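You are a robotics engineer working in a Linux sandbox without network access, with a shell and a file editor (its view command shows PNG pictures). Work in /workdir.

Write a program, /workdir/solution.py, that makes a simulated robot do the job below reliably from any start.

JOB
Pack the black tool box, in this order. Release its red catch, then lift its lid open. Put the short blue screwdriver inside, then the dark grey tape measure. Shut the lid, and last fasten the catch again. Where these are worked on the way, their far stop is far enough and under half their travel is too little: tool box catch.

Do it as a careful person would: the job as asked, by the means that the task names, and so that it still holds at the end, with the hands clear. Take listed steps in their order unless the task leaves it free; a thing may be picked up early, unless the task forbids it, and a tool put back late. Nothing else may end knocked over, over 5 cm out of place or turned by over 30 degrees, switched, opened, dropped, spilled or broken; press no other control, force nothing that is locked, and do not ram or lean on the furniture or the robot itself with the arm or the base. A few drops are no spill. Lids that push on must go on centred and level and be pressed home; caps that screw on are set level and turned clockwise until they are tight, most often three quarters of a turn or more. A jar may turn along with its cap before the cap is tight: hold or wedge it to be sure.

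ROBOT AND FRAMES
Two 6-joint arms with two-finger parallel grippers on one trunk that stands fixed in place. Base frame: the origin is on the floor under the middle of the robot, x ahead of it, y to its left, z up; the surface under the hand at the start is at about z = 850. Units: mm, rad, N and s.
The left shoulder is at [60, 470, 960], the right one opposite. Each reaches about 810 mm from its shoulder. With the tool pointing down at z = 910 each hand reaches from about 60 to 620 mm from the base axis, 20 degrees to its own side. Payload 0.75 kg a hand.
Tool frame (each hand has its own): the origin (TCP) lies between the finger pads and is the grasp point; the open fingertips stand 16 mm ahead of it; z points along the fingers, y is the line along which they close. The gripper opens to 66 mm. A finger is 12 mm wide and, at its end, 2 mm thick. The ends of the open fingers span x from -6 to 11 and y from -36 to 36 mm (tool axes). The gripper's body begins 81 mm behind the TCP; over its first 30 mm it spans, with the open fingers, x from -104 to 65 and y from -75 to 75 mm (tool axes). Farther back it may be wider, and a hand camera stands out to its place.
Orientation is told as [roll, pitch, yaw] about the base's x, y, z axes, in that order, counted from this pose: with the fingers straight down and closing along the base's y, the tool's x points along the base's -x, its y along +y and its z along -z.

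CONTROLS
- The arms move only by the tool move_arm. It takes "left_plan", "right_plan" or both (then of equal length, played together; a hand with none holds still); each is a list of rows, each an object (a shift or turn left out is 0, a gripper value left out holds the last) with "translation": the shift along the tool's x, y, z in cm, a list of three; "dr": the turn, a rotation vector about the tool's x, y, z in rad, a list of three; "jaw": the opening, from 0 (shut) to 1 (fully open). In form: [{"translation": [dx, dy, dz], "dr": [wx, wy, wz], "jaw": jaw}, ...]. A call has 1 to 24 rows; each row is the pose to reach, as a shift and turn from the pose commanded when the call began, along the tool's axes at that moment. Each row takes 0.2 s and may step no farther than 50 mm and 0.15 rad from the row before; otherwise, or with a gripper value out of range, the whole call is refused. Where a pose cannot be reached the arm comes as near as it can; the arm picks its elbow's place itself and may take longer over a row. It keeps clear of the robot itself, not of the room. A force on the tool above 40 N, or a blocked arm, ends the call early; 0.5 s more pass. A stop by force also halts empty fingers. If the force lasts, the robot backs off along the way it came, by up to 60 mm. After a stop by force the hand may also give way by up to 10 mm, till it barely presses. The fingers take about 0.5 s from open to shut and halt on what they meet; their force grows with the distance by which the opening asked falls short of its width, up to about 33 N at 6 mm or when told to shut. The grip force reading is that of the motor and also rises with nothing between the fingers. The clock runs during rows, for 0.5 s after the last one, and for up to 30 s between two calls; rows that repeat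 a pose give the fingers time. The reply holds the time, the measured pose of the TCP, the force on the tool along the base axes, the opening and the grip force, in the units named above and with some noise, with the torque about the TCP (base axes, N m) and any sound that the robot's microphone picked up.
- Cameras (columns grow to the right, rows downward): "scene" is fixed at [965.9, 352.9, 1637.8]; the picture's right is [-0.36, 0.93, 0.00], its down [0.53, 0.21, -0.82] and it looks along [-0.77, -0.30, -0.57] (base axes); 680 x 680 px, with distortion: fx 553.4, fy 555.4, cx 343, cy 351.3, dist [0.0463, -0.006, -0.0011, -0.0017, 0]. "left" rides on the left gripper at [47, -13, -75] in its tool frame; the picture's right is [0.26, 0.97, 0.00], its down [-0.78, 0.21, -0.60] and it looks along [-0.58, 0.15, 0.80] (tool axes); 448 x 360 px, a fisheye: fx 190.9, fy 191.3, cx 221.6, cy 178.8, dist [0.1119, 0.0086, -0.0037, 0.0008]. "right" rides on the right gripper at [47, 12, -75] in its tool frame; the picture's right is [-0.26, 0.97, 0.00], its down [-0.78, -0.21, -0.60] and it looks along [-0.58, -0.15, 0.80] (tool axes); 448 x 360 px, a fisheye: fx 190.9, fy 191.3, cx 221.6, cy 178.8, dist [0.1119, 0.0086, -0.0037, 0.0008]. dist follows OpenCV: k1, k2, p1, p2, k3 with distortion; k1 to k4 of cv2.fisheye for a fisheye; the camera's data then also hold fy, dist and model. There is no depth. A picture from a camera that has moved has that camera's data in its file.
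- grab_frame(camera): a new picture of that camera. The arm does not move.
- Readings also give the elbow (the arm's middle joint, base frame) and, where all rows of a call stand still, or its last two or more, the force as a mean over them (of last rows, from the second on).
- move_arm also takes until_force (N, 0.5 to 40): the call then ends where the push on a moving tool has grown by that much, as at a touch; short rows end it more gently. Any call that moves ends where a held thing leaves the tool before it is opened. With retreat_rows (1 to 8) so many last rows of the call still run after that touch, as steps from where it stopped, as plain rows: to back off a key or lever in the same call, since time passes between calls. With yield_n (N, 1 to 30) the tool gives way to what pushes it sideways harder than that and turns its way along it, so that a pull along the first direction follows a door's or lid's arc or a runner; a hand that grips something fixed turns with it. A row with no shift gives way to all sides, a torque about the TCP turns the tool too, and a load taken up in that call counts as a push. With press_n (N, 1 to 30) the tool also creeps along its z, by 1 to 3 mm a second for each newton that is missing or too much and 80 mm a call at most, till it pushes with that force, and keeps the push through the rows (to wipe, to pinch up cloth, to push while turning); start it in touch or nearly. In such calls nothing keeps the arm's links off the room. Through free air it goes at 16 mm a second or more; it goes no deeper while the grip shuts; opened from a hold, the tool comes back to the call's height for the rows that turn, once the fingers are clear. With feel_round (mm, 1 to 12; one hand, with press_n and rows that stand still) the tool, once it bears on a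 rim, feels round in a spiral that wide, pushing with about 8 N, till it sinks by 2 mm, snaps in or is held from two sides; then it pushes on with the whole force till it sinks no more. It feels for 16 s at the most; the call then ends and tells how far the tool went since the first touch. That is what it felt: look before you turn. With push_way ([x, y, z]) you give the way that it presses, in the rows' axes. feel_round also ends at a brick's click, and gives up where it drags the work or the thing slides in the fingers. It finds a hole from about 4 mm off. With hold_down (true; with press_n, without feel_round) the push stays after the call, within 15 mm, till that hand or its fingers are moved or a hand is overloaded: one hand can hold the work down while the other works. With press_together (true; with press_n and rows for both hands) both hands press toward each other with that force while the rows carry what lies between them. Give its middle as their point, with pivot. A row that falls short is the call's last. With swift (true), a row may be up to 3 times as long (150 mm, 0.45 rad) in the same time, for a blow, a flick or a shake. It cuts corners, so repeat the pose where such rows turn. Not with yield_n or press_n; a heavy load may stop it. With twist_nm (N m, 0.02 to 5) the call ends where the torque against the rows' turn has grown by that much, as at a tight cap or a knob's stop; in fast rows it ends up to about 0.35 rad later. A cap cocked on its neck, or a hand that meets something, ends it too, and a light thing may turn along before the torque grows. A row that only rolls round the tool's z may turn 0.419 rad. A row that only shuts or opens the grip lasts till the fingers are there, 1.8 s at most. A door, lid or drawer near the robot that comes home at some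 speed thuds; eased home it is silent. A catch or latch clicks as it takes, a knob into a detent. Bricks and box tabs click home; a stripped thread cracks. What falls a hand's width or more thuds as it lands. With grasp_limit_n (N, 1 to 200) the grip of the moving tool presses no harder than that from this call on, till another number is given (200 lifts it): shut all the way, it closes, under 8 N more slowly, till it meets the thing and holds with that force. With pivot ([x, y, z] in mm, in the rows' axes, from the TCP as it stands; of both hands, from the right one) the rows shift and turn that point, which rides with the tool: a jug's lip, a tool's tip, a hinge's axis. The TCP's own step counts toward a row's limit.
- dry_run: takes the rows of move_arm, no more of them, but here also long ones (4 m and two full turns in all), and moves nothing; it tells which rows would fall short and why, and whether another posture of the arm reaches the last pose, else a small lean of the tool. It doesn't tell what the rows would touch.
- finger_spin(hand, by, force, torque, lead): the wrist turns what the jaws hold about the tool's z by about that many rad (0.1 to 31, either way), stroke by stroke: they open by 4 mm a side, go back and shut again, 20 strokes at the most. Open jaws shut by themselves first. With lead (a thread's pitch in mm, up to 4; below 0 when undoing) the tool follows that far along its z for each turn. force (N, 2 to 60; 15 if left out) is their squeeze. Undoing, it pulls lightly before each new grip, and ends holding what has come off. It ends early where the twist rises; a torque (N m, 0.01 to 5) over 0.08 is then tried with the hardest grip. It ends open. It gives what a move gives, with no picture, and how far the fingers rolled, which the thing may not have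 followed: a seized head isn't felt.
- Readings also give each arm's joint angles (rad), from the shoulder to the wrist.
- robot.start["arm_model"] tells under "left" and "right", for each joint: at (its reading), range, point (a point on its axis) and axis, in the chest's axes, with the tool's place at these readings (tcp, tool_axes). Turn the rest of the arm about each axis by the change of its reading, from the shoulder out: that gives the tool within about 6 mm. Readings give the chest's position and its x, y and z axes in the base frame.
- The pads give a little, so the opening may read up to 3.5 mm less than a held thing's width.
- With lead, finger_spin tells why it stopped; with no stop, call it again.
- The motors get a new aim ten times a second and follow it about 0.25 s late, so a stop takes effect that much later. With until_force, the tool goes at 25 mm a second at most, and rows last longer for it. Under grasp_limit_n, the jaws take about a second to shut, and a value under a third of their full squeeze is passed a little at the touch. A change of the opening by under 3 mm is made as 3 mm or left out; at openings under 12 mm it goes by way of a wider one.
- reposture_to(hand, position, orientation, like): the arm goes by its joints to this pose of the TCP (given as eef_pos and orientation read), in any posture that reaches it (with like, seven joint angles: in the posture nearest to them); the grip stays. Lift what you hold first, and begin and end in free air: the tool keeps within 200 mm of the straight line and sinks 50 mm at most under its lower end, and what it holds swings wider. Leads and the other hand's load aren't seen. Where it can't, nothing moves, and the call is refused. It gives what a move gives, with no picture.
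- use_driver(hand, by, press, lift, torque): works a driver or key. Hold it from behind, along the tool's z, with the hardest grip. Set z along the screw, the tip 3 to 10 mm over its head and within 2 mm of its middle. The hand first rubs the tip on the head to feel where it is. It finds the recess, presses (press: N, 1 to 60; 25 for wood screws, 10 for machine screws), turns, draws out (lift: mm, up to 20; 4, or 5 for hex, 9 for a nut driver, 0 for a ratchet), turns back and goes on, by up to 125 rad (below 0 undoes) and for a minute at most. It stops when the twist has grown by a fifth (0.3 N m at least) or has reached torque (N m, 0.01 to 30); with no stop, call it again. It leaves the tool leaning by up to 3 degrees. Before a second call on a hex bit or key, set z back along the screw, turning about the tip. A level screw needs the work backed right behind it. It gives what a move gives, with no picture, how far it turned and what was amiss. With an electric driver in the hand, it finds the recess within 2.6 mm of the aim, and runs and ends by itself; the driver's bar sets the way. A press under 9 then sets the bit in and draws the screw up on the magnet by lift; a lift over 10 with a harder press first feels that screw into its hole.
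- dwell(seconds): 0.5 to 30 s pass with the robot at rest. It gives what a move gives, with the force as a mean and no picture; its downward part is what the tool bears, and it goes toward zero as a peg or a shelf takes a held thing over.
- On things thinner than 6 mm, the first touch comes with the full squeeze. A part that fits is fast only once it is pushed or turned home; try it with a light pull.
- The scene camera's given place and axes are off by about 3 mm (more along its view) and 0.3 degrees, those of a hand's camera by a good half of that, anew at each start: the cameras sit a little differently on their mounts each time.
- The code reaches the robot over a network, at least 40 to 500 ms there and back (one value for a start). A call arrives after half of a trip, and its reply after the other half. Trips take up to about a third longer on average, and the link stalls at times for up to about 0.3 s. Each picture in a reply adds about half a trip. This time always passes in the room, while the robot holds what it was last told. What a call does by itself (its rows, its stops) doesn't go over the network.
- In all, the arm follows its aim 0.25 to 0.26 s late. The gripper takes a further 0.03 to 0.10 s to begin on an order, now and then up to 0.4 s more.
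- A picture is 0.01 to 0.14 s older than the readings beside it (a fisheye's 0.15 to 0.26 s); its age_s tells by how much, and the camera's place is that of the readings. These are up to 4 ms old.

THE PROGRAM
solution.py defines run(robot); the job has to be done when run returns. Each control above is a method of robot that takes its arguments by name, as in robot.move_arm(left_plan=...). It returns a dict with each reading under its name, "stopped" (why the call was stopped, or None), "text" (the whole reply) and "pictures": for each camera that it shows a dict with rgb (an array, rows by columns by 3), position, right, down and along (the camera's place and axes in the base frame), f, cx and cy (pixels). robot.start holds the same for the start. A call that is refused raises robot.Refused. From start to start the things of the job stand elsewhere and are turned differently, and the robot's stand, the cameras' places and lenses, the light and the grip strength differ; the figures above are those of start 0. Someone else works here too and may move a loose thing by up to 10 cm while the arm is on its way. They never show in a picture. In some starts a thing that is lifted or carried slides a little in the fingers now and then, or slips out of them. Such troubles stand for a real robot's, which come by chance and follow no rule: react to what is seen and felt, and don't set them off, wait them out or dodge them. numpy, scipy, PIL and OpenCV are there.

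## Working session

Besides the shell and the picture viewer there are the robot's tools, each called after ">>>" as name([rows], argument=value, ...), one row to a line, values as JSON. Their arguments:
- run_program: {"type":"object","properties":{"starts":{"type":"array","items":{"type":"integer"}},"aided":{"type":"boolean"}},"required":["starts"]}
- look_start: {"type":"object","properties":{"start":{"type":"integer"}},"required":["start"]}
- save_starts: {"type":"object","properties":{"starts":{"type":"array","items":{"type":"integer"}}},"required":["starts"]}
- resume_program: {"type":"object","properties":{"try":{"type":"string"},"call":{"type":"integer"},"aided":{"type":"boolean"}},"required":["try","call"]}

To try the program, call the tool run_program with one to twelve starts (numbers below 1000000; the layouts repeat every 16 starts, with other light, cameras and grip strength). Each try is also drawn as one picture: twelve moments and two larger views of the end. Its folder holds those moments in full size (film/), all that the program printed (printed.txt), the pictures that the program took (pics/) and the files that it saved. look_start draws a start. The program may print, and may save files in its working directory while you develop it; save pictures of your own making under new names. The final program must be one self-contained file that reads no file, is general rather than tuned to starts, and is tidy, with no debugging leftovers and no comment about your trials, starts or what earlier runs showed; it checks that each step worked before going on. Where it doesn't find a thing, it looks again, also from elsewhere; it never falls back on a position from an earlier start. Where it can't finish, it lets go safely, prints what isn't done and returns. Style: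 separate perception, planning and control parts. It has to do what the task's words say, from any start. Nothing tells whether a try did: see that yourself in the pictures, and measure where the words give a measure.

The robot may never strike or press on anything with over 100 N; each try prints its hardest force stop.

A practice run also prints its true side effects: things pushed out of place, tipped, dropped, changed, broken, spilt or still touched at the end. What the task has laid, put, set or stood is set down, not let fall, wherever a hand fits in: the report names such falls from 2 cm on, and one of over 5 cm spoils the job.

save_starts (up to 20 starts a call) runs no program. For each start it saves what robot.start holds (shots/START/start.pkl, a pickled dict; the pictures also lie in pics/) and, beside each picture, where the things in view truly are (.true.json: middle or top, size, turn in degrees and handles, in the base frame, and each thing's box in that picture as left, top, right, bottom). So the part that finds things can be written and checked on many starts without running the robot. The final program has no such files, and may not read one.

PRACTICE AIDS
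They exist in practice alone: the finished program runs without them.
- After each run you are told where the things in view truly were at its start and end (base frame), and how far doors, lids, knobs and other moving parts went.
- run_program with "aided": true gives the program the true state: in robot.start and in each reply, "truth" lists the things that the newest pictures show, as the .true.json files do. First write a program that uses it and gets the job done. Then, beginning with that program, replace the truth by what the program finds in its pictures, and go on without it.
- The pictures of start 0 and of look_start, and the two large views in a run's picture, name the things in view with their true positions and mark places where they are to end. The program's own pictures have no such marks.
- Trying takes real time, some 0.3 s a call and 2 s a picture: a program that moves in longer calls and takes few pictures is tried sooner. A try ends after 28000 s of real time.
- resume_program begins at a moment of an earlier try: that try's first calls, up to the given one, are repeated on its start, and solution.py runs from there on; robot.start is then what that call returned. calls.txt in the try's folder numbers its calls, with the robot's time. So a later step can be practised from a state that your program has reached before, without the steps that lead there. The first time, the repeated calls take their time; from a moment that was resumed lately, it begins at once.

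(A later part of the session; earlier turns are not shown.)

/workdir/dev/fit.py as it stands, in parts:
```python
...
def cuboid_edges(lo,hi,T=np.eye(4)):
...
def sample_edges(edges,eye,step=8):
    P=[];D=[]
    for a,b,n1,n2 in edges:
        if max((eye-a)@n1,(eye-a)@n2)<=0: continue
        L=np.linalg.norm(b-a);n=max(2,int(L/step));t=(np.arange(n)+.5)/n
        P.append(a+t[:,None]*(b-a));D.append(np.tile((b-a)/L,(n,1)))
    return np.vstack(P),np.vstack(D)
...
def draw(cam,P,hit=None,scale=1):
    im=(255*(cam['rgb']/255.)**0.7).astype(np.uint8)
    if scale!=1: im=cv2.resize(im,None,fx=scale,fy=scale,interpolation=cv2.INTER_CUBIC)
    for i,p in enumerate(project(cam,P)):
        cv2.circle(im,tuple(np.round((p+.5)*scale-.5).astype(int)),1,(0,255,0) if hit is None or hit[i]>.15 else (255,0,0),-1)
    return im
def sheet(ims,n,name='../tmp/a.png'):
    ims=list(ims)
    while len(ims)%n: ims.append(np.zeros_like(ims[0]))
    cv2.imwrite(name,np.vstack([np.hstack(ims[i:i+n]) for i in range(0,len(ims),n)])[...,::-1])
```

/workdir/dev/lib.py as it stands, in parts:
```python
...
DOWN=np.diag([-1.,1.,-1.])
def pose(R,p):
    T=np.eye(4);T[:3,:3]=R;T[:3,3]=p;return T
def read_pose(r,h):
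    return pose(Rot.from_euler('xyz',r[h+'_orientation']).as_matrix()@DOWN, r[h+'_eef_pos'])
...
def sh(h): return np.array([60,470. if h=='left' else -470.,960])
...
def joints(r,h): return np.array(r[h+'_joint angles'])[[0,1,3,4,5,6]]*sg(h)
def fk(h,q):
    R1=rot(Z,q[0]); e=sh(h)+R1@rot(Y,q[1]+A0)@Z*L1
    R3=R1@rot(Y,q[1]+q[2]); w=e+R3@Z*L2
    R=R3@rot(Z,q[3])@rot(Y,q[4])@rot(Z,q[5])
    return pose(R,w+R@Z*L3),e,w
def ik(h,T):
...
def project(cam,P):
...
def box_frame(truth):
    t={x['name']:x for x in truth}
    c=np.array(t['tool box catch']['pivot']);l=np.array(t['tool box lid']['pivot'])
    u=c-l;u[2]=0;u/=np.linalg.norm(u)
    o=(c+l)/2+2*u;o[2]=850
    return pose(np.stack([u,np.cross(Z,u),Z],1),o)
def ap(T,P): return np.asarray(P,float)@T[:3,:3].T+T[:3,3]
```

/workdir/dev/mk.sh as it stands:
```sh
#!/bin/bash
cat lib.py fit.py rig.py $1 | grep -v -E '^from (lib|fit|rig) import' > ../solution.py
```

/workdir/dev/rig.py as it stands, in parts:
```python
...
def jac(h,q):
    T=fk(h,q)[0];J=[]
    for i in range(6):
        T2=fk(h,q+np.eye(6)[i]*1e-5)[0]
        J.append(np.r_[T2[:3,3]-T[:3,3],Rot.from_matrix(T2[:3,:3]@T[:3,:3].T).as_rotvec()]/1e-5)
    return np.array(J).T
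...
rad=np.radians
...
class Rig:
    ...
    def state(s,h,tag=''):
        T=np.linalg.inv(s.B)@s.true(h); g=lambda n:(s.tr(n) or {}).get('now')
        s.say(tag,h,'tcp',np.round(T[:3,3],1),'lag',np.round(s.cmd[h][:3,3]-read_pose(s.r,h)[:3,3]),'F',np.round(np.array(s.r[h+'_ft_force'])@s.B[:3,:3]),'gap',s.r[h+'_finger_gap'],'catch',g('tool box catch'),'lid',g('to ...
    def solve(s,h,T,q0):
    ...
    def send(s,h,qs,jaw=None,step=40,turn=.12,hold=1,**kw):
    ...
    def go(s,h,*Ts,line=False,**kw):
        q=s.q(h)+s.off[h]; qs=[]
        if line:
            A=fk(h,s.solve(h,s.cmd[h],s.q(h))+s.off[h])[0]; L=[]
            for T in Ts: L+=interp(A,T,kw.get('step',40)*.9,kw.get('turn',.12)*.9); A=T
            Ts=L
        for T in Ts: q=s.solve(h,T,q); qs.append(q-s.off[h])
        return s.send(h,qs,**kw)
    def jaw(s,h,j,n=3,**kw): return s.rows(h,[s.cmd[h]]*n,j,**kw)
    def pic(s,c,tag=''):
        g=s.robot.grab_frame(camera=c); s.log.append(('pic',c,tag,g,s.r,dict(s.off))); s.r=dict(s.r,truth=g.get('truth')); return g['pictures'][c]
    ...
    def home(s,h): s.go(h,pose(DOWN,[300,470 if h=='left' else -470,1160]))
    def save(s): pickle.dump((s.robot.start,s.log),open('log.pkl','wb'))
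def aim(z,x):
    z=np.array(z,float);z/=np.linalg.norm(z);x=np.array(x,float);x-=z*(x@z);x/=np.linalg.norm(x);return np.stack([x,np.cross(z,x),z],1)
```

```bash
cd /workdir/dev; cat > t.py <<'EOF'
from rig import *
st,log=pickle.load(open('../runs/004_start3/log.pkl','rb'))
h='left';q0=joints(st,h);c0=q0
for e in log:
    if e[0]=='move' and e[1]==h:
        q=joints(e[3],h); qc=min(ik(h,e[2]),key=lambda a:np.abs(a-q).sum())
        print(np.round(np.degrees(qc-c0),1),np.round(np.degrees(qc-q),1),e[3]['clock']); c0=qc
B=box_frame(st['truth']);ims=[]
for e in log:
    if e[0]=='pic' and e[1]!='scene':
        cam=e[3]['pictures'][h]
        P,D=sample_edges(cuboid_edges([-100,-200,0],[100,200,148],B),cam['position'])
        ims.append(draw(cam,P))
sheet(ims[:6],3)
EOF
python3 t.py
```

```text
[-0.1 -0.3 -0.2  0.1 -0.  -0.2] [ 0.1 -0.3 -0.2 -0.1 -0.  -0.1] 2.3
[-29.6  22.4  -6.1   0.  -16.4  64.1] [-0.2  0.5 -0.4 -0.3 -0.3  0.2] 6.2
[ -19.9   -3.    -7.9   -7.2    4.2 -106.7] [ 0.4 -1.4 -0.2 -0.8 -0.3  0.2] 10.4
[-17.7  -8.2  22.7  17.3 -43.2 -26.6] [-0.1 -1.6  0.2 -0.5 -0.5 -0.1] 13.0
[-18.7   3.2   2.8  27.4  14.6 -24.4] [-0.1  0.1 -0.3 -0.3  0.3  0.1] 15.5
[ 5.   5.1  2.8  1.5 -9.2 -1. ] [ 0.3  0.6 -1.  -0.4 -0.   0.7] 16.9
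[ 3.   4.2  0.6  1.5 -5.6 -0.9] [ 0.3  0.4 -0.4 -0.1 -0.5  0.3] 19.1
[  1.6  -5.4  11.5   7.8 -14.3 -13.9] [ 0.4 -1.9  0.1 -0.7 -0.3  0.4] 21.2
[  1.6  -2.9  10.1  20.3 -12.6 -25.9] [ 0.3 -1.7  0.1 -0.3 -0.6 -0.1] 22.9
[   1.5    0.4    8.2 -136.5  -49.2  131. ] [   0.6   -1.1    1.5 -170.9  -45.6  170. ] 24.5
[  0.9   2.7   4.5  28.5  -7.  -32.8] [   1.5    1.6    5.9 -143.5  -52.6  138.3] 25.6
[  0.6   4.7   2.8  14.3 -10.6 -18.8] [   2.1    6.3    8.6 -129.5  -63.2  119.5] 26.6
[ -1.5  -7.4  -7.3 -42.8  18.8  51.5] [   2.5   -0.5   12.4 -122.7  -55.2  113.9] 29.4
[ -0.3  -0.2  -1.3  83.6  22.4 -82.7] [  2.5  -0.9  13.    1.1 -30.4  -4.2] 35.1
[ -0.8  -0.3  -4.   65.   22.8 -62.3] [  2.6  -3.   14.1  32.8 -19.3 -42.3] 40.8
[ -0.5   0.2  -2.9 -12.2   2.8  14. ] [  2.7  -4.   14.3  23.5 -21.2 -32.7] 42.0
[ -1.6   2.9 -10.1 -20.3  12.6  25.9] [  2.6  -7.7  16.2   8.  -23.1 -18. ] 43.7
[ -1.6   5.4 -11.5  -7.8  14.3  13.9] [  2.1 -10.3  17.7   2.  -22.5 -13.2] 45.3
[-0.7  3.5 -6.2 -1.9  7.2  5.2] [  1.8 -11.5  18.2   0.1 -21.9 -12.4] 46.8
[-0.7  3.9 -6.4 -1.1  7.1  4.6] [  1.4 -12.1  18.5  -1.4 -21.8 -12.1] 48.2
[  1.4  -7.4  12.6   3.  -14.2  -9.8] [  2.2 -12.5  18.4   2.  -22.8 -14.1] 49.8
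[  2.4  -7.2  16.7  15.6 -21.1 -24.4] [  2.8  -7.8  16.   14.3 -22.9 -24.3] 51.6
[   2.4   -0.7   13.  -123.9  -55.   115.7] [   2.9   -1.4   13.3 -123.7  -57.3  114.4] 53.4
[  1.5   7.4   7.3  42.8 -17.6 -51.5] [   2.     7.     8.8 -128.2  -62.8  118.7] 55.5
[ -0.9  -5.8  -4.1 -22.   14.8  27.9] [   2.3    1.2   11.3 -112.9  -53.1  104. ] 57.1
[ -4.7 -12.5   7.9 -15.1  -0.1  13. ] [   3.2   -0.6   15.7 -119.6  -60.7  110.5] 59.1
[ -3.2  -5.4 -29.6 102.5  74.2 -88. ] [  3.6 -16.6  25.2   3.3 -24.3 -14.4] 61.9
[ 45.   22.6 -26.7 -80.4  15.4 176.2] [ 11.4 -13.4  30.8 -23.7 -20.6  24. ] 66.9
[-5.4  7.  -0.4 -0.9 -8.5  0.4] [  8.  -10.3  25.4 -24.7 -19.2  23.6] 69.6
[0. 0. 0. 0. 0. 0.] [  8.  -10.4  25.3 -24.4 -19.2  23.6] 71.7
[ 1.5  2.6 -5.4 -0.9  6.3 -3.6] [  8.2 -11.6  27.1 -22.7 -19.1  22.2] 73.1
[ 1.4  3.  -5.8 -1.2  6.2 -3.8] [  8.4 -13.6  30.9 -21.2 -20.   22.4] 74.5
[  2.7   7.3 -13.3  -3.3  12.   -8.4] [  8.9 -21.6  47.1 -18.  -24.4  24.3] 76.3
[  2.4   9.9 -17.4  -4.8  11.8 -10.8] [ 11.  -12.   30.  -22.6 -13.2  14.2] 77.4
[0. 0. 0. 0. 0. 0.] [ 10.9 -12.1  30.2 -22.2 -13.3  14.2] 79.9
```

View /workdir/tmp/a.png

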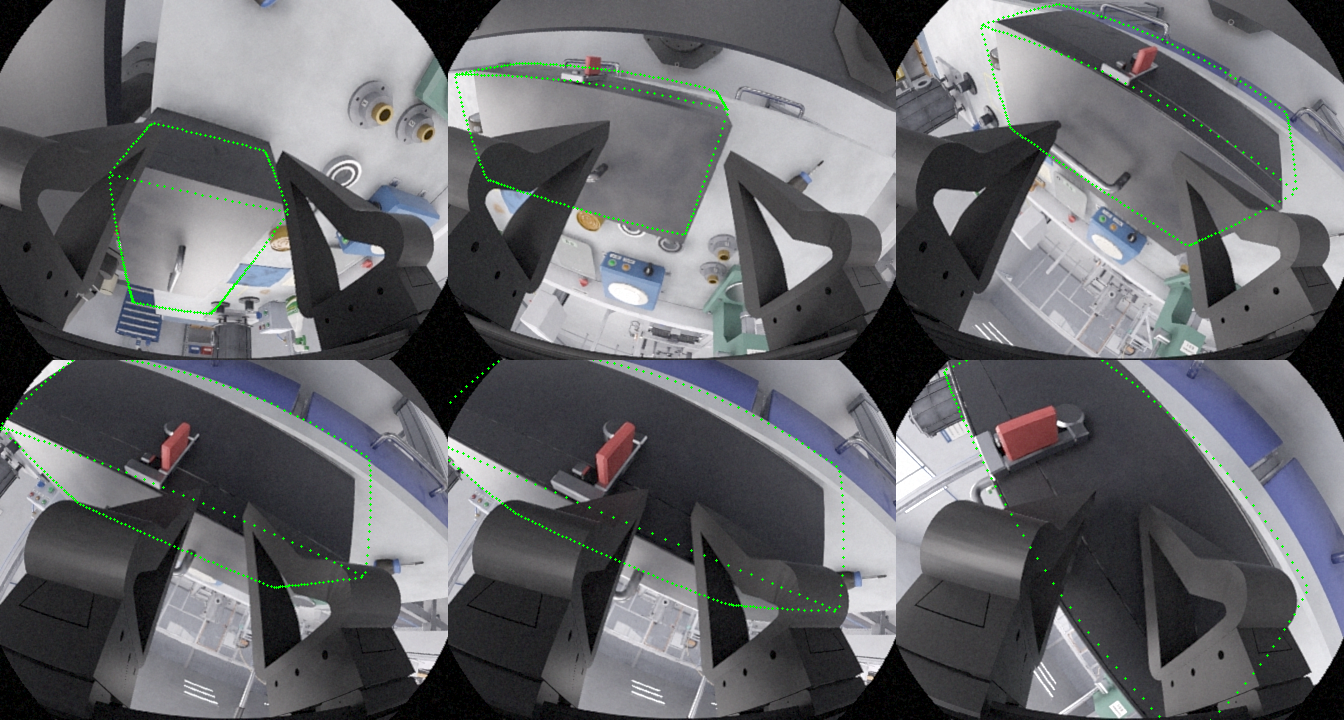

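```bash
cd /workdir/dev; cat > t.py <<'EOF'
from rig import *
st,log=pickle.load(open('../runs/004_start3/log.pkl','rb'))
h='left'
for e in log:
    if e[0]=='move' and e[1]==h and 21<e[3]['clock']<45:
        r=e[3];print(r['clock'],np.round(np.degrees(joints(r,h))),np.round(np.degrees(Rot.from_matrix(e[2][:3,:3]@read_pose(r,h)[:3,:3].T).as_rotvec()),1),[l for l in r['text'].split('\n') if not l.startswith(('left_','right_','chest','clock'))])
EOF
python3 t.py
```

```text
21.2 [ -77.    1.  117.   49.   39. -110.] [-2.   0.2  0.1] ["left joints allow a turn about the tool's z of: [4.887, -1.047]"]
22.9 [ -75.   -2.  127.   69.   27. -135.] [-1.9  0.1 -0. ] ["left joints allow a turn about the tool's z of: [5.411, -0.698]"]
24.5 [ -74.   -3.  134.  103.   23. -174.] [-3.4 -0.  -0.4] ["left joints allow a turn about the tool's z of: [6.109, 0.0]"]
25.6 [ -74.   -3.  134.  104.   23. -175.] [-11.9   0.5  -0.6] ['left hand out of reach, approached as far as the arm can: row 1 (row 1: joint 6 at its end (1 is at the shoulder); short by 3.0 mm and 0.052 rad)', "left joints allow a turn about the tool's z of: [6.109, 0.0]"]
26.6 [ -74.   -3.  134.  105.   23. -175.] [-19.9   1.9  -1. ] ['left hand out of reach, approached as far as the arm can: row 1 (row 1: joint 6 at its end (1 is at the shoulder); short by 5.0 mm and 0.052 rad)', "left joints allow a turn about the tool's z of: [6.109, 0.0]"]
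29.4 [ -76.   -3.  123.   55.   34. -118.] [-19.4   1.1  -1.6] ["left joints allow a turn about the tool's z of: [5.061, -0.873]"]
35.1 [-76.  -3. 121.  15.  31. -83.] [-18.4   1.4  -1.6] ["left joints allow a turn about the tool's z of: [4.538, -1.571]"]
40.8 [ -77.   -1.  116.   48.   43. -107.] [-18.4   1.5  -1.4] ["left joints allow a turn about the tool's z of: [4.887, -1.047]"]
42.0 [ -77.    0.  113.   45.   48. -103.] [-18.2   1.5  -1.5] ["left joints allow a turn about the tool's z of: [4.712, -1.222]"]
43.7 [-79.   7. 101.  40.  62. -91.] [-18.4   1.7  -1.8] ["left joints allow a turn about the tool's z of: [4.538, -1.396]"]
```

```bash
cd /workdir/dev; cat > e3.py <<'EOF'
from rig import *
def run(robot):
    g=Rig(robot); rng=np.random.default_rng(1); D=[]
    for h,k in (('left',1),('right',-1)):
        g.r=robot.reposture_to(hand=h,position=[300,470*k,1150],orientation=[0,0,0]); g.cmd[h]=pose(DOWN,[300,470*k,1150])
    for h,k in (('left',1),('right',-1)):
        for base in ([-40,-10,100,10,70,0],[-60,10,80,-10,60,30],[-60,30,45,20,60,-30],[-40,40,25,-20,70,60]):
            base=rad(base)*[k,1,1,k,1,k]; q=base
            for i in range(9):
                q=base+rng.choice([-1,1],6)*rng.uniform(0,1,6)*rad([3,3,3,4,4,4])
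                q0=g.q(h); g.send(h,[q],step=40 if i%2 else 10,hold=1); q1=g.q(h)
                if i==4: g.r=robot.dwell(seconds=2)
                D.append((h,q0,q,q1,g.q(h),g.r[h+'_ft_force'],g.r[h+'_moment']))
        g.home(h)
    pickle.dump(D,open('D.pkl','wb'))
EOF
./mk.sh e3.py
```

```text
(no output)
```

>>> run_program(starts=[3,25], aided=true)

```text
start 3: the program ran to its end; ended at 183 s after 88 calls; force stops 0; side effects: none; picture: runs/005_start3/film.png
truly, at the start (base frame, mm): tool box catch middle [258.0, 22.0, 961.0], turned to 0.0 degrees (shut 0.0, open 70.0); tool box lid middle [368.0, 6.0, 996.0], turned to -0.0 degrees (shut 0.0, open 105.0); stubby screwdriver middle [368.0, 417.0, 866.0], turned 153.0 degrees; tool box middle [372.0, 6.0, 912.0], turned -4.0 degrees; tape measure middle [406.0, -397.0, 883.0], turned 77.0 degrees; bronze bush of cover one middle [620.0, 322.0, 884.0], slid to 0.0 (shut 0.0, open 14.0)
truly, at the end (base frame, mm): tool box catch middle [258.0, 22.0, 961.0], turned to 0.0 degrees (shut 0.0, open 70.0); tool box lid middle [368.0, 6.0, 996.0], turned to -0.0 degrees (shut 0.0, open 105.0); stubby screwdriver middle [368.0, 417.0, 866.0], turned 153.0 degrees; tool box middle [372.0, 6.0, 912.0], turned -4.0 degrees; tape measure middle [406.0, -397.0, 883.0], turned 77.0 degrees; bronze bush of cover one middle [620.0, 322.0, 884.0], slid to 0.0 (shut 0.0, open 14.0)
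truly, parts that move: tool box catch turns from 0 (shut) to 70 (open) degrees: 0 at the start, 0 to 0 on the way, 0 at the end; tool box lid turns from 0 (shut) to 105 (open) degrees: -0 at the start, -0 to -0 on the way, -0 at the end; bronze bush of cover one slides from 0 (shut) to 14 (open) mm: 0 at the start, 0 to 0 on the way, 0 at the end; left bench drawer slides from 0 (shut) to 380 (open) mm: 0 at the start, 0 to 0 on the way, 0 at the end; bronze bush of cover two slides from 0 (shut) to 14 (open) mm: 0 at the start, 0 to 0 on the way, 0 at the end; press ram slides from 0 (shut) to 42 (open) mm: -0 at the start, -0 to -0 on the way, -0 at the end; right bench drawer slides from 0 (shut) to 380 (open) mm: 0 at the start, 0 to 0 on the way, 0 at the end; parts scale tare button slides from 0 (shut) to 2 (open) mm: -0 at the start, -0 to -0 on the way, -0 at the end

start 25: the program ran to its end; ended at 172 s after 88 calls; force stops 0; side effects: none; picture: runs/005_start25/film.png
truly, at the start (base frame, mm): tool box catch middle [317.0, 31.0, 961.0], turned to 0.0 degrees (shut 0.0, open 70.0); tool box lid middle [427.0, 13.0, 996.0], turned to -0.0 degrees (shut 0.0, open 105.0); stubby screwdriver middle [454.0, 289.0, 866.0], turned 57.0 degrees; tool box middle [431.0, 13.0, 912.0], turned -5.0 degrees; tape measure middle [435.0, -296.0, 883.0], turned 152.0 degrees
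truly, at the end (base frame, mm): tool box catch middle [317.0, 31.0, 961.0], turned to 0.0 degrees (shut 0.0, open 70.0); tool box lid middle [427.0, 13.0, 996.0], turned to -0.0 degrees (shut 0.0, open 105.0); stubby screwdriver middle [454.0, 289.0, 866.0], turned 57.0 degrees; tool box middle [431.0, 13.0, 912.0], turned -5.0 degrees; tape measure middle [435.0, -296.0, 883.0], turned 152.0 degrees
truly, parts that move: tool box catch turns from 0 (shut) to 70 (open) degrees: 0 at the start, 0 to 0 on the way, 0 at the end; tool box lid turns from 0 (shut) to 105 (open) degrees: -0 at the start, -0 to -0 on the way, -0 at the end; bronze bush of cover one slides from 0 (shut) to 14 (open) mm: 0 at the start, 0 to 0 on the way, 0 at the end; left bench drawer slides from 0 (shut) to 380 (open) mm: 0 at the start, 0 to 0 on the way, 0 at the end; bronze bush of cover two slides from 0 (shut) to 14 (open) mm: 0 at the start, 0 to 0 on the way, 0 at the end; right bench drawer slides from 0 (shut) to 380 (open) mm: 0 at the start, 0 to 0 on the way, 0 at the end; heater switch turns from 0 (shut) to 90 (open) degrees: 0 at the start, 0 to 0 on the way, 0 at the end; parts scale tare button slides from 0 (shut) to 2 (open) mm: -0 at the start, -0 to -0 on the way, -0 at the end
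```

```bash
cd /workdir/dev; cat > t.py <<'EOF'
from rig import *
import glob
for f in sorted(glob.glob('../runs/005*/D.pkl')):
  D=pickle.load(open(f,'rb'))
  for h in ('left','right'):
    L=[d for d in D if d[0]==h]
    print(f,h)
    for j in range(6):
        A=[];b=[]
        for _,q0,qc,q1,q2,F,M in L:
            if abs(q1[j]-q0[j])<rad(.4): continue
            T,e,w=fk(h,q1); rd=np.array([np.cos(q1[0]),np.sin(q1[0]),0])
            G=[0,(w-sh(h))@rd/500,(w-e)@rd/300,0,0,0][j]; s=np.sign(q1[j]-q0[j])
            A.append([1,G,s,s*G]);b.append(np.degrees(qc[j]-q1[j]))
        A=np.array(A);b=np.array(b);x=np.linalg.lstsq(A,b,rcond=None)[0]
        print('  ',j,np.round(x,2),len(b),round(np.std(b-A@x),2))
    print('  creep',np.round(np.degrees([d[4]-d[3] for d in L[4::9]]),2)[:,1:3].ravel())
for _,q0,qc,q1,q2,F,M in L[9:36]:
    print(np.round(np.degrees(q1-q0)[:3],1),np.round(np.degrees(qc-q1)[:3],2),np.round(jac(h,q1).T@np.r_[np.array(F)/1000,M],2)[:3])
EOF
python3 t.py
```

```text
../runs/005_start25/D.pkl left
   0 [-0.02  0.    0.16  0.  ] 32 0.09
   1 [ 0.78 -2.68  0.6   0.41] 23 0.32
   2 [ 13.73 -14.09  -6.09   6.56] 24 0.4
   3 [0.   0.   0.16 0.  ] 35 0.27
   4 [-0.4   0.    0.23  0.  ] 30 0.36
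   5 [-0.05  0.    0.13  0.  ] 32 0.26
  creep [-0.11  0.    0.    0.   -0.11  0.   -0.11 -0.17]
../runs/005_start25/D.pkl right
   0 [-0.04  0.    0.13  0.  ] 32 0.09
   1 [ 0.3  -1.9   0.16  1.06] 20 0.22
   2 [-1.53  1.2   1.9  -1.6 ] 33 0.38
   3 [0.06 0.   0.16 0.  ] 35 0.23
   4 [-0.19  0.    0.28  0.  ] 33 0.23
   5 [0.   0.   0.22 0.  ] 33 0.21
  creep [ 0.    0.23  0.11  0.11 -0.11 -0.17 -0.11 -0.11]
../runs/005_start3/D.pkl left
   0 [0.03 0.   0.17 0.  ] 32 0.12
   1 [-0.8  -0.42  1.89 -1.31] 22 0.72
   2 [ 0.88 -1.14 -1.93  2.27] 26 0.7
   3 [-0.07  0.    0.17  0.  ] 33 0.22
   4 [-0.26  0.    0.17  0.  ] 30 0.42
   5 [0.03 0.   0.14 0.  ] 34 0.27
  creep [ 0.    0.    0.   -0.06 -0.11  0.   -0.11 -0.11]
../runs/005_start3/D.pkl right
   0 [0.   0.   0.18 0.  ] 31 0.17
   1 [-0.22 -1.59  3.49 -3.03] 25 0.58
   2 [ 11.56 -11.97  -2.5    2.91] 31 0.45
   3 [-0.04  0.    0.17  0.  ] 35 0.21
   4 [-0.24  0.    0.14  0.  ] 34 0.37
   5 [0.06 0.   0.24 0.  ] 33 0.24
  creep [ 0.    0.06  0.06  0.11 -0.11 -0.06  0.    0.11]
[ 22.4  16.2 -14.4] [-0.22 -0.16 -0.79] [0.47 1.41 5.81]
[ 0.9  0.1 -3.1] [-0.1  -1.83 -0.47] [-0.33  3.72  4.49]
[-1.3  2.2 -1.3] [-0.24 -0.23 -0.9 ] [1.04 1.49 5.76]
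[-2.3 -1.6 -0.1] [-0.42 -2.41  0.23] [ 0.1   0.56 -3.82]
[3.2 1.7 2.5] [ 0.27  0.15 -0.43] [ 0.17 -1.64 -0.36]
[-4.  -0.1 -2.2] [-0.2  -2.45 -0.67] [-0.13  3.96  2.55]
[ 2.9 -2.1  1.4] [ 0.07 -2.29 -0.22] [-1.45 -0.54 -5.85]
[0. 3. 1.] [ 0.02 -0.5   0.42] [ 0.49 -2.65 -2.54]
[ 1.5 -1.1 -2.2] [ 0.39 -2.55 -0.61] [-0.4   3.6   1.95]
[ -3.8  18.2 -31.8] [-0.1  -0.6  -0.37] [-1.26  1.52  4.61]
[-0.6  3.2 -1.4] [-0.3  -0.69 -0.32] [-0.91  1.64  5.55]
[-0.1 -1.3 -0.2] [-0.05 -2.48 -1.15] [ 1.37  1.3  -2.43]
[-0.3 -0.7  0.2] [-0.19 -2.91 -0.36] [ 1.77  1.67 -1.69]
[ 0.9 -0.4 -1.2] [ 0.31 -2.1  -1.87] [-0.1   3.17  1.78]
[ 2.3  3.4 -3.1] [ 0.3  -0.74 -0.13] [-1.45  3.17  6.73]
[1.1 0.4 4.2] [ 0.2  -1.82  0.32] [ 0.54 -2.63 -5.23]
[-1.  -3.4 -0.4] [-0.26 -3.06 -0.11] [1.   5.01 2.95]
[-0.9  0.  -3.8] [-0.08 -0.87  0.27] [-0.99  2.8   6.5 ]
[-18.4  13.4 -16.3] [-0.18 -1.39  0.25] [-0.47 -3.14 -3.53]
[-0.2 -0.6 -2.5] [-0.23 -1.75  0.52] [-0.18  0.12 -0.13]
[-3.9  0.4  4.7] [-0.1  -2.96 -0.11] [-2.24 -1.83 -5.72]
[ 2.8 -1.1 -3.3] [ 0.43 -1.57  1.34] [1.94 2.03 4.69]
[-1.3  0.7  1.1] [ 0.05 -3.07  1.05] [-1.52 -2.1  -4.25]
[2.5 0.  0. ] [ 0.34 -1.81 -1.13] [-2.32 -2.22 -4.4 ]
[-3.6 -1.6 -1.1] [-0.1  -2.19 -0.52] [-0.01  4.66  4.  ]
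[ 0.7 -0.3  1.9] [ 0.16 -3.17  0.57] [-2.76 -0.66 -4.21]
[ 0.   0.7 -4.1] [ 0.07 -1.22  0.46] [2.54 2.46 4.4 ]
```

```bash
cd /workdir/dev; cat > e4.py <<'EOF'
from rig import *
def run(robot):
    g=Rig(robot); cam=robot.start['pictures']['scene']; h='right'
    g.home('left'); g.home(h)
    p=np.array([400,-100,1200.]); a=p-cam['position']; a/=np.linalg.norm(a)
    z=Y-a*(a@Y); z/=np.linalg.norm(z); p=p+z*60
    for x in (np.cross(a,z),-a):
        R=aim(z,x)
        if R[2,0]>0 and x@a>-.5: R=aim(z,-x)
        if x@a<-.5: R=aim(z,a)
        g.go(h,pose(R,p),jaw=66); g.pic('scene','gr'); g.jaw(h,0); g.pic('scene','gr')
    g.go(h,pose(DOWN,[400,-520,1000]),jaw=66)
    for j in (66,50,33,16,0):
        g.jaw(h,j); g.pic(h,'fing')
    g.save()
EOF
./mk.sh e4.py; cat > t.py <<'EOF'
from rig import *
import glob
st,log=pickle.load(open(glob.glob('../runs/006*/log.pkl')[0],'rb'))
ims=[]
for k,e in enumerate([e for e in log if e[0]=='pic' and e[2]=='gr']):
    cam=e[3]['pictures']['scene'];T=read_pose(e[4],'right')
    a,z=np.meshgrid(np.arange(-130,130,.5),np.arange(-300,50,.5),indexing='ij')
    P=np.stack([a,0*a,z] if k<2 else [0*a,a,z],-1); p=project(cam,ap(T,P)).astype(np.float32)
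    im=cv2.remap((255*(cam['rgb']/255.)**.55).astype(np.uint8),p[...,0],p[...,1],cv2.INTER_CUBIC)
    for v in range(-120,130,20):
        y=int((v+130)*2); im[y,::4]=(0,255,0); cv2.putText(im,str(v),(2,y),0,.4,(255,255,0))
    for v in range(-280,50,20):
        x=int((v+300)*2); im[::4,x]=(0,255,0); cv2.putText(im,str(v),(x-15,10),0,.35,(255,255,0))
    ims.append(im)
sheet(ims,2)
EOF
```

```text
(no output)
```

>>> run_program(starts=[12], aided=true)

```text
start 12: the program ran to its end; ended at 35 s after 22 calls; force stops 0; side effects: none; picture: runs/006_start12/film.png
truly, at the start (base frame, mm): tool box catch middle [465.0, -96.0, 961.0], turned to 0.0 degrees (shut 0.0, open 70.0); tool box lid middle [354.0, -97.0, 996.0], turned to -0.0 degrees (shut 0.0, open 105.0); stubby screwdriver middle [313.0, 283.0, 866.0], turned -54.0 degrees; tool box middle [350.0, -97.0, 912.0], turned -175.0 degrees; tape measure middle [407.0, -347.0, 883.0], turned -162.0 degrees; press ram middle [720.0, 500.0, 1074.0], slid to -0.0 (shut 0.0, open 42.0); grease tin middle [580.0, -125.0, 869.0], turned -90.0 degrees; press lever middle [741.0, 440.0, 1227.0], turned to -0.0 degrees (shut 0.0, open 95.0)
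truly, at the end (base frame, mm): tool box catch middle [465.0, -96.0, 961.0], turned to 0.0 degrees (shut 0.0, open 70.0); tool box lid middle [354.0, -97.0, 996.0], turned to -0.0 degrees (shut 0.0, open 105.0); stubby screwdriver middle [313.0, 283.0, 866.0], turned -54.0 degrees; tool box middle [350.0, -97.0, 912.0], turned -175.0 degrees; tape measure middle [407.0, -347.0, 883.0], turned -162.0 degrees; shop rag middle [633.0, -302.0, 853.0], its own corners [[526.0, -205.0, 853.0], [534.0, -403.0, 853.0], [732.0, -395.0, 854.0], [725.0, -198.0, 853.0]], 100% lying open; dark drive flange middle [720.0, -620.0, 882.0], turned -70.0 degrees; press ram middle [720.0, 500.0, 1074.0], slid to -0.0 (shut 0.0, open 42.0); press lever middle [741.0, 440.0, 1227.0], turned to -0.0 degrees (shut 0.0, open 95.0); bronze bush of cover one middle [570.0, 245.0, 884.0], slid to 0.0 (shut 0.0, open 14.0); grease tin middle [580.0, -125.0, 869.0], turned -90.0 degrees
truly, parts that move: tool box catch turns from 0 (shut) to 70 (open) degrees: 0 at the start, 0 to 0 on the way, 0 at the end; tool box lid turns from 0 (shut) to 105 (open) degrees: -0 at the start, -0 to -0 on the way, -0 at the end; press ram slides from 0 (shut) to 42 (open) mm: -0 at the start, -0 to -0 on the way, -0 at the end; press lever turns from 0 (shut) to 95 (open) degrees: -0 at the start, -0 to -0 on the way, -0 at the end; bronze bush of cover one slides from 0 (shut) to 14 (open) mm: 0 at the start, 0 to 0 on the way, 0 at the end
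```

```bash
cd /workdir/dev; python3 t.py
```

```text
(no output)
```

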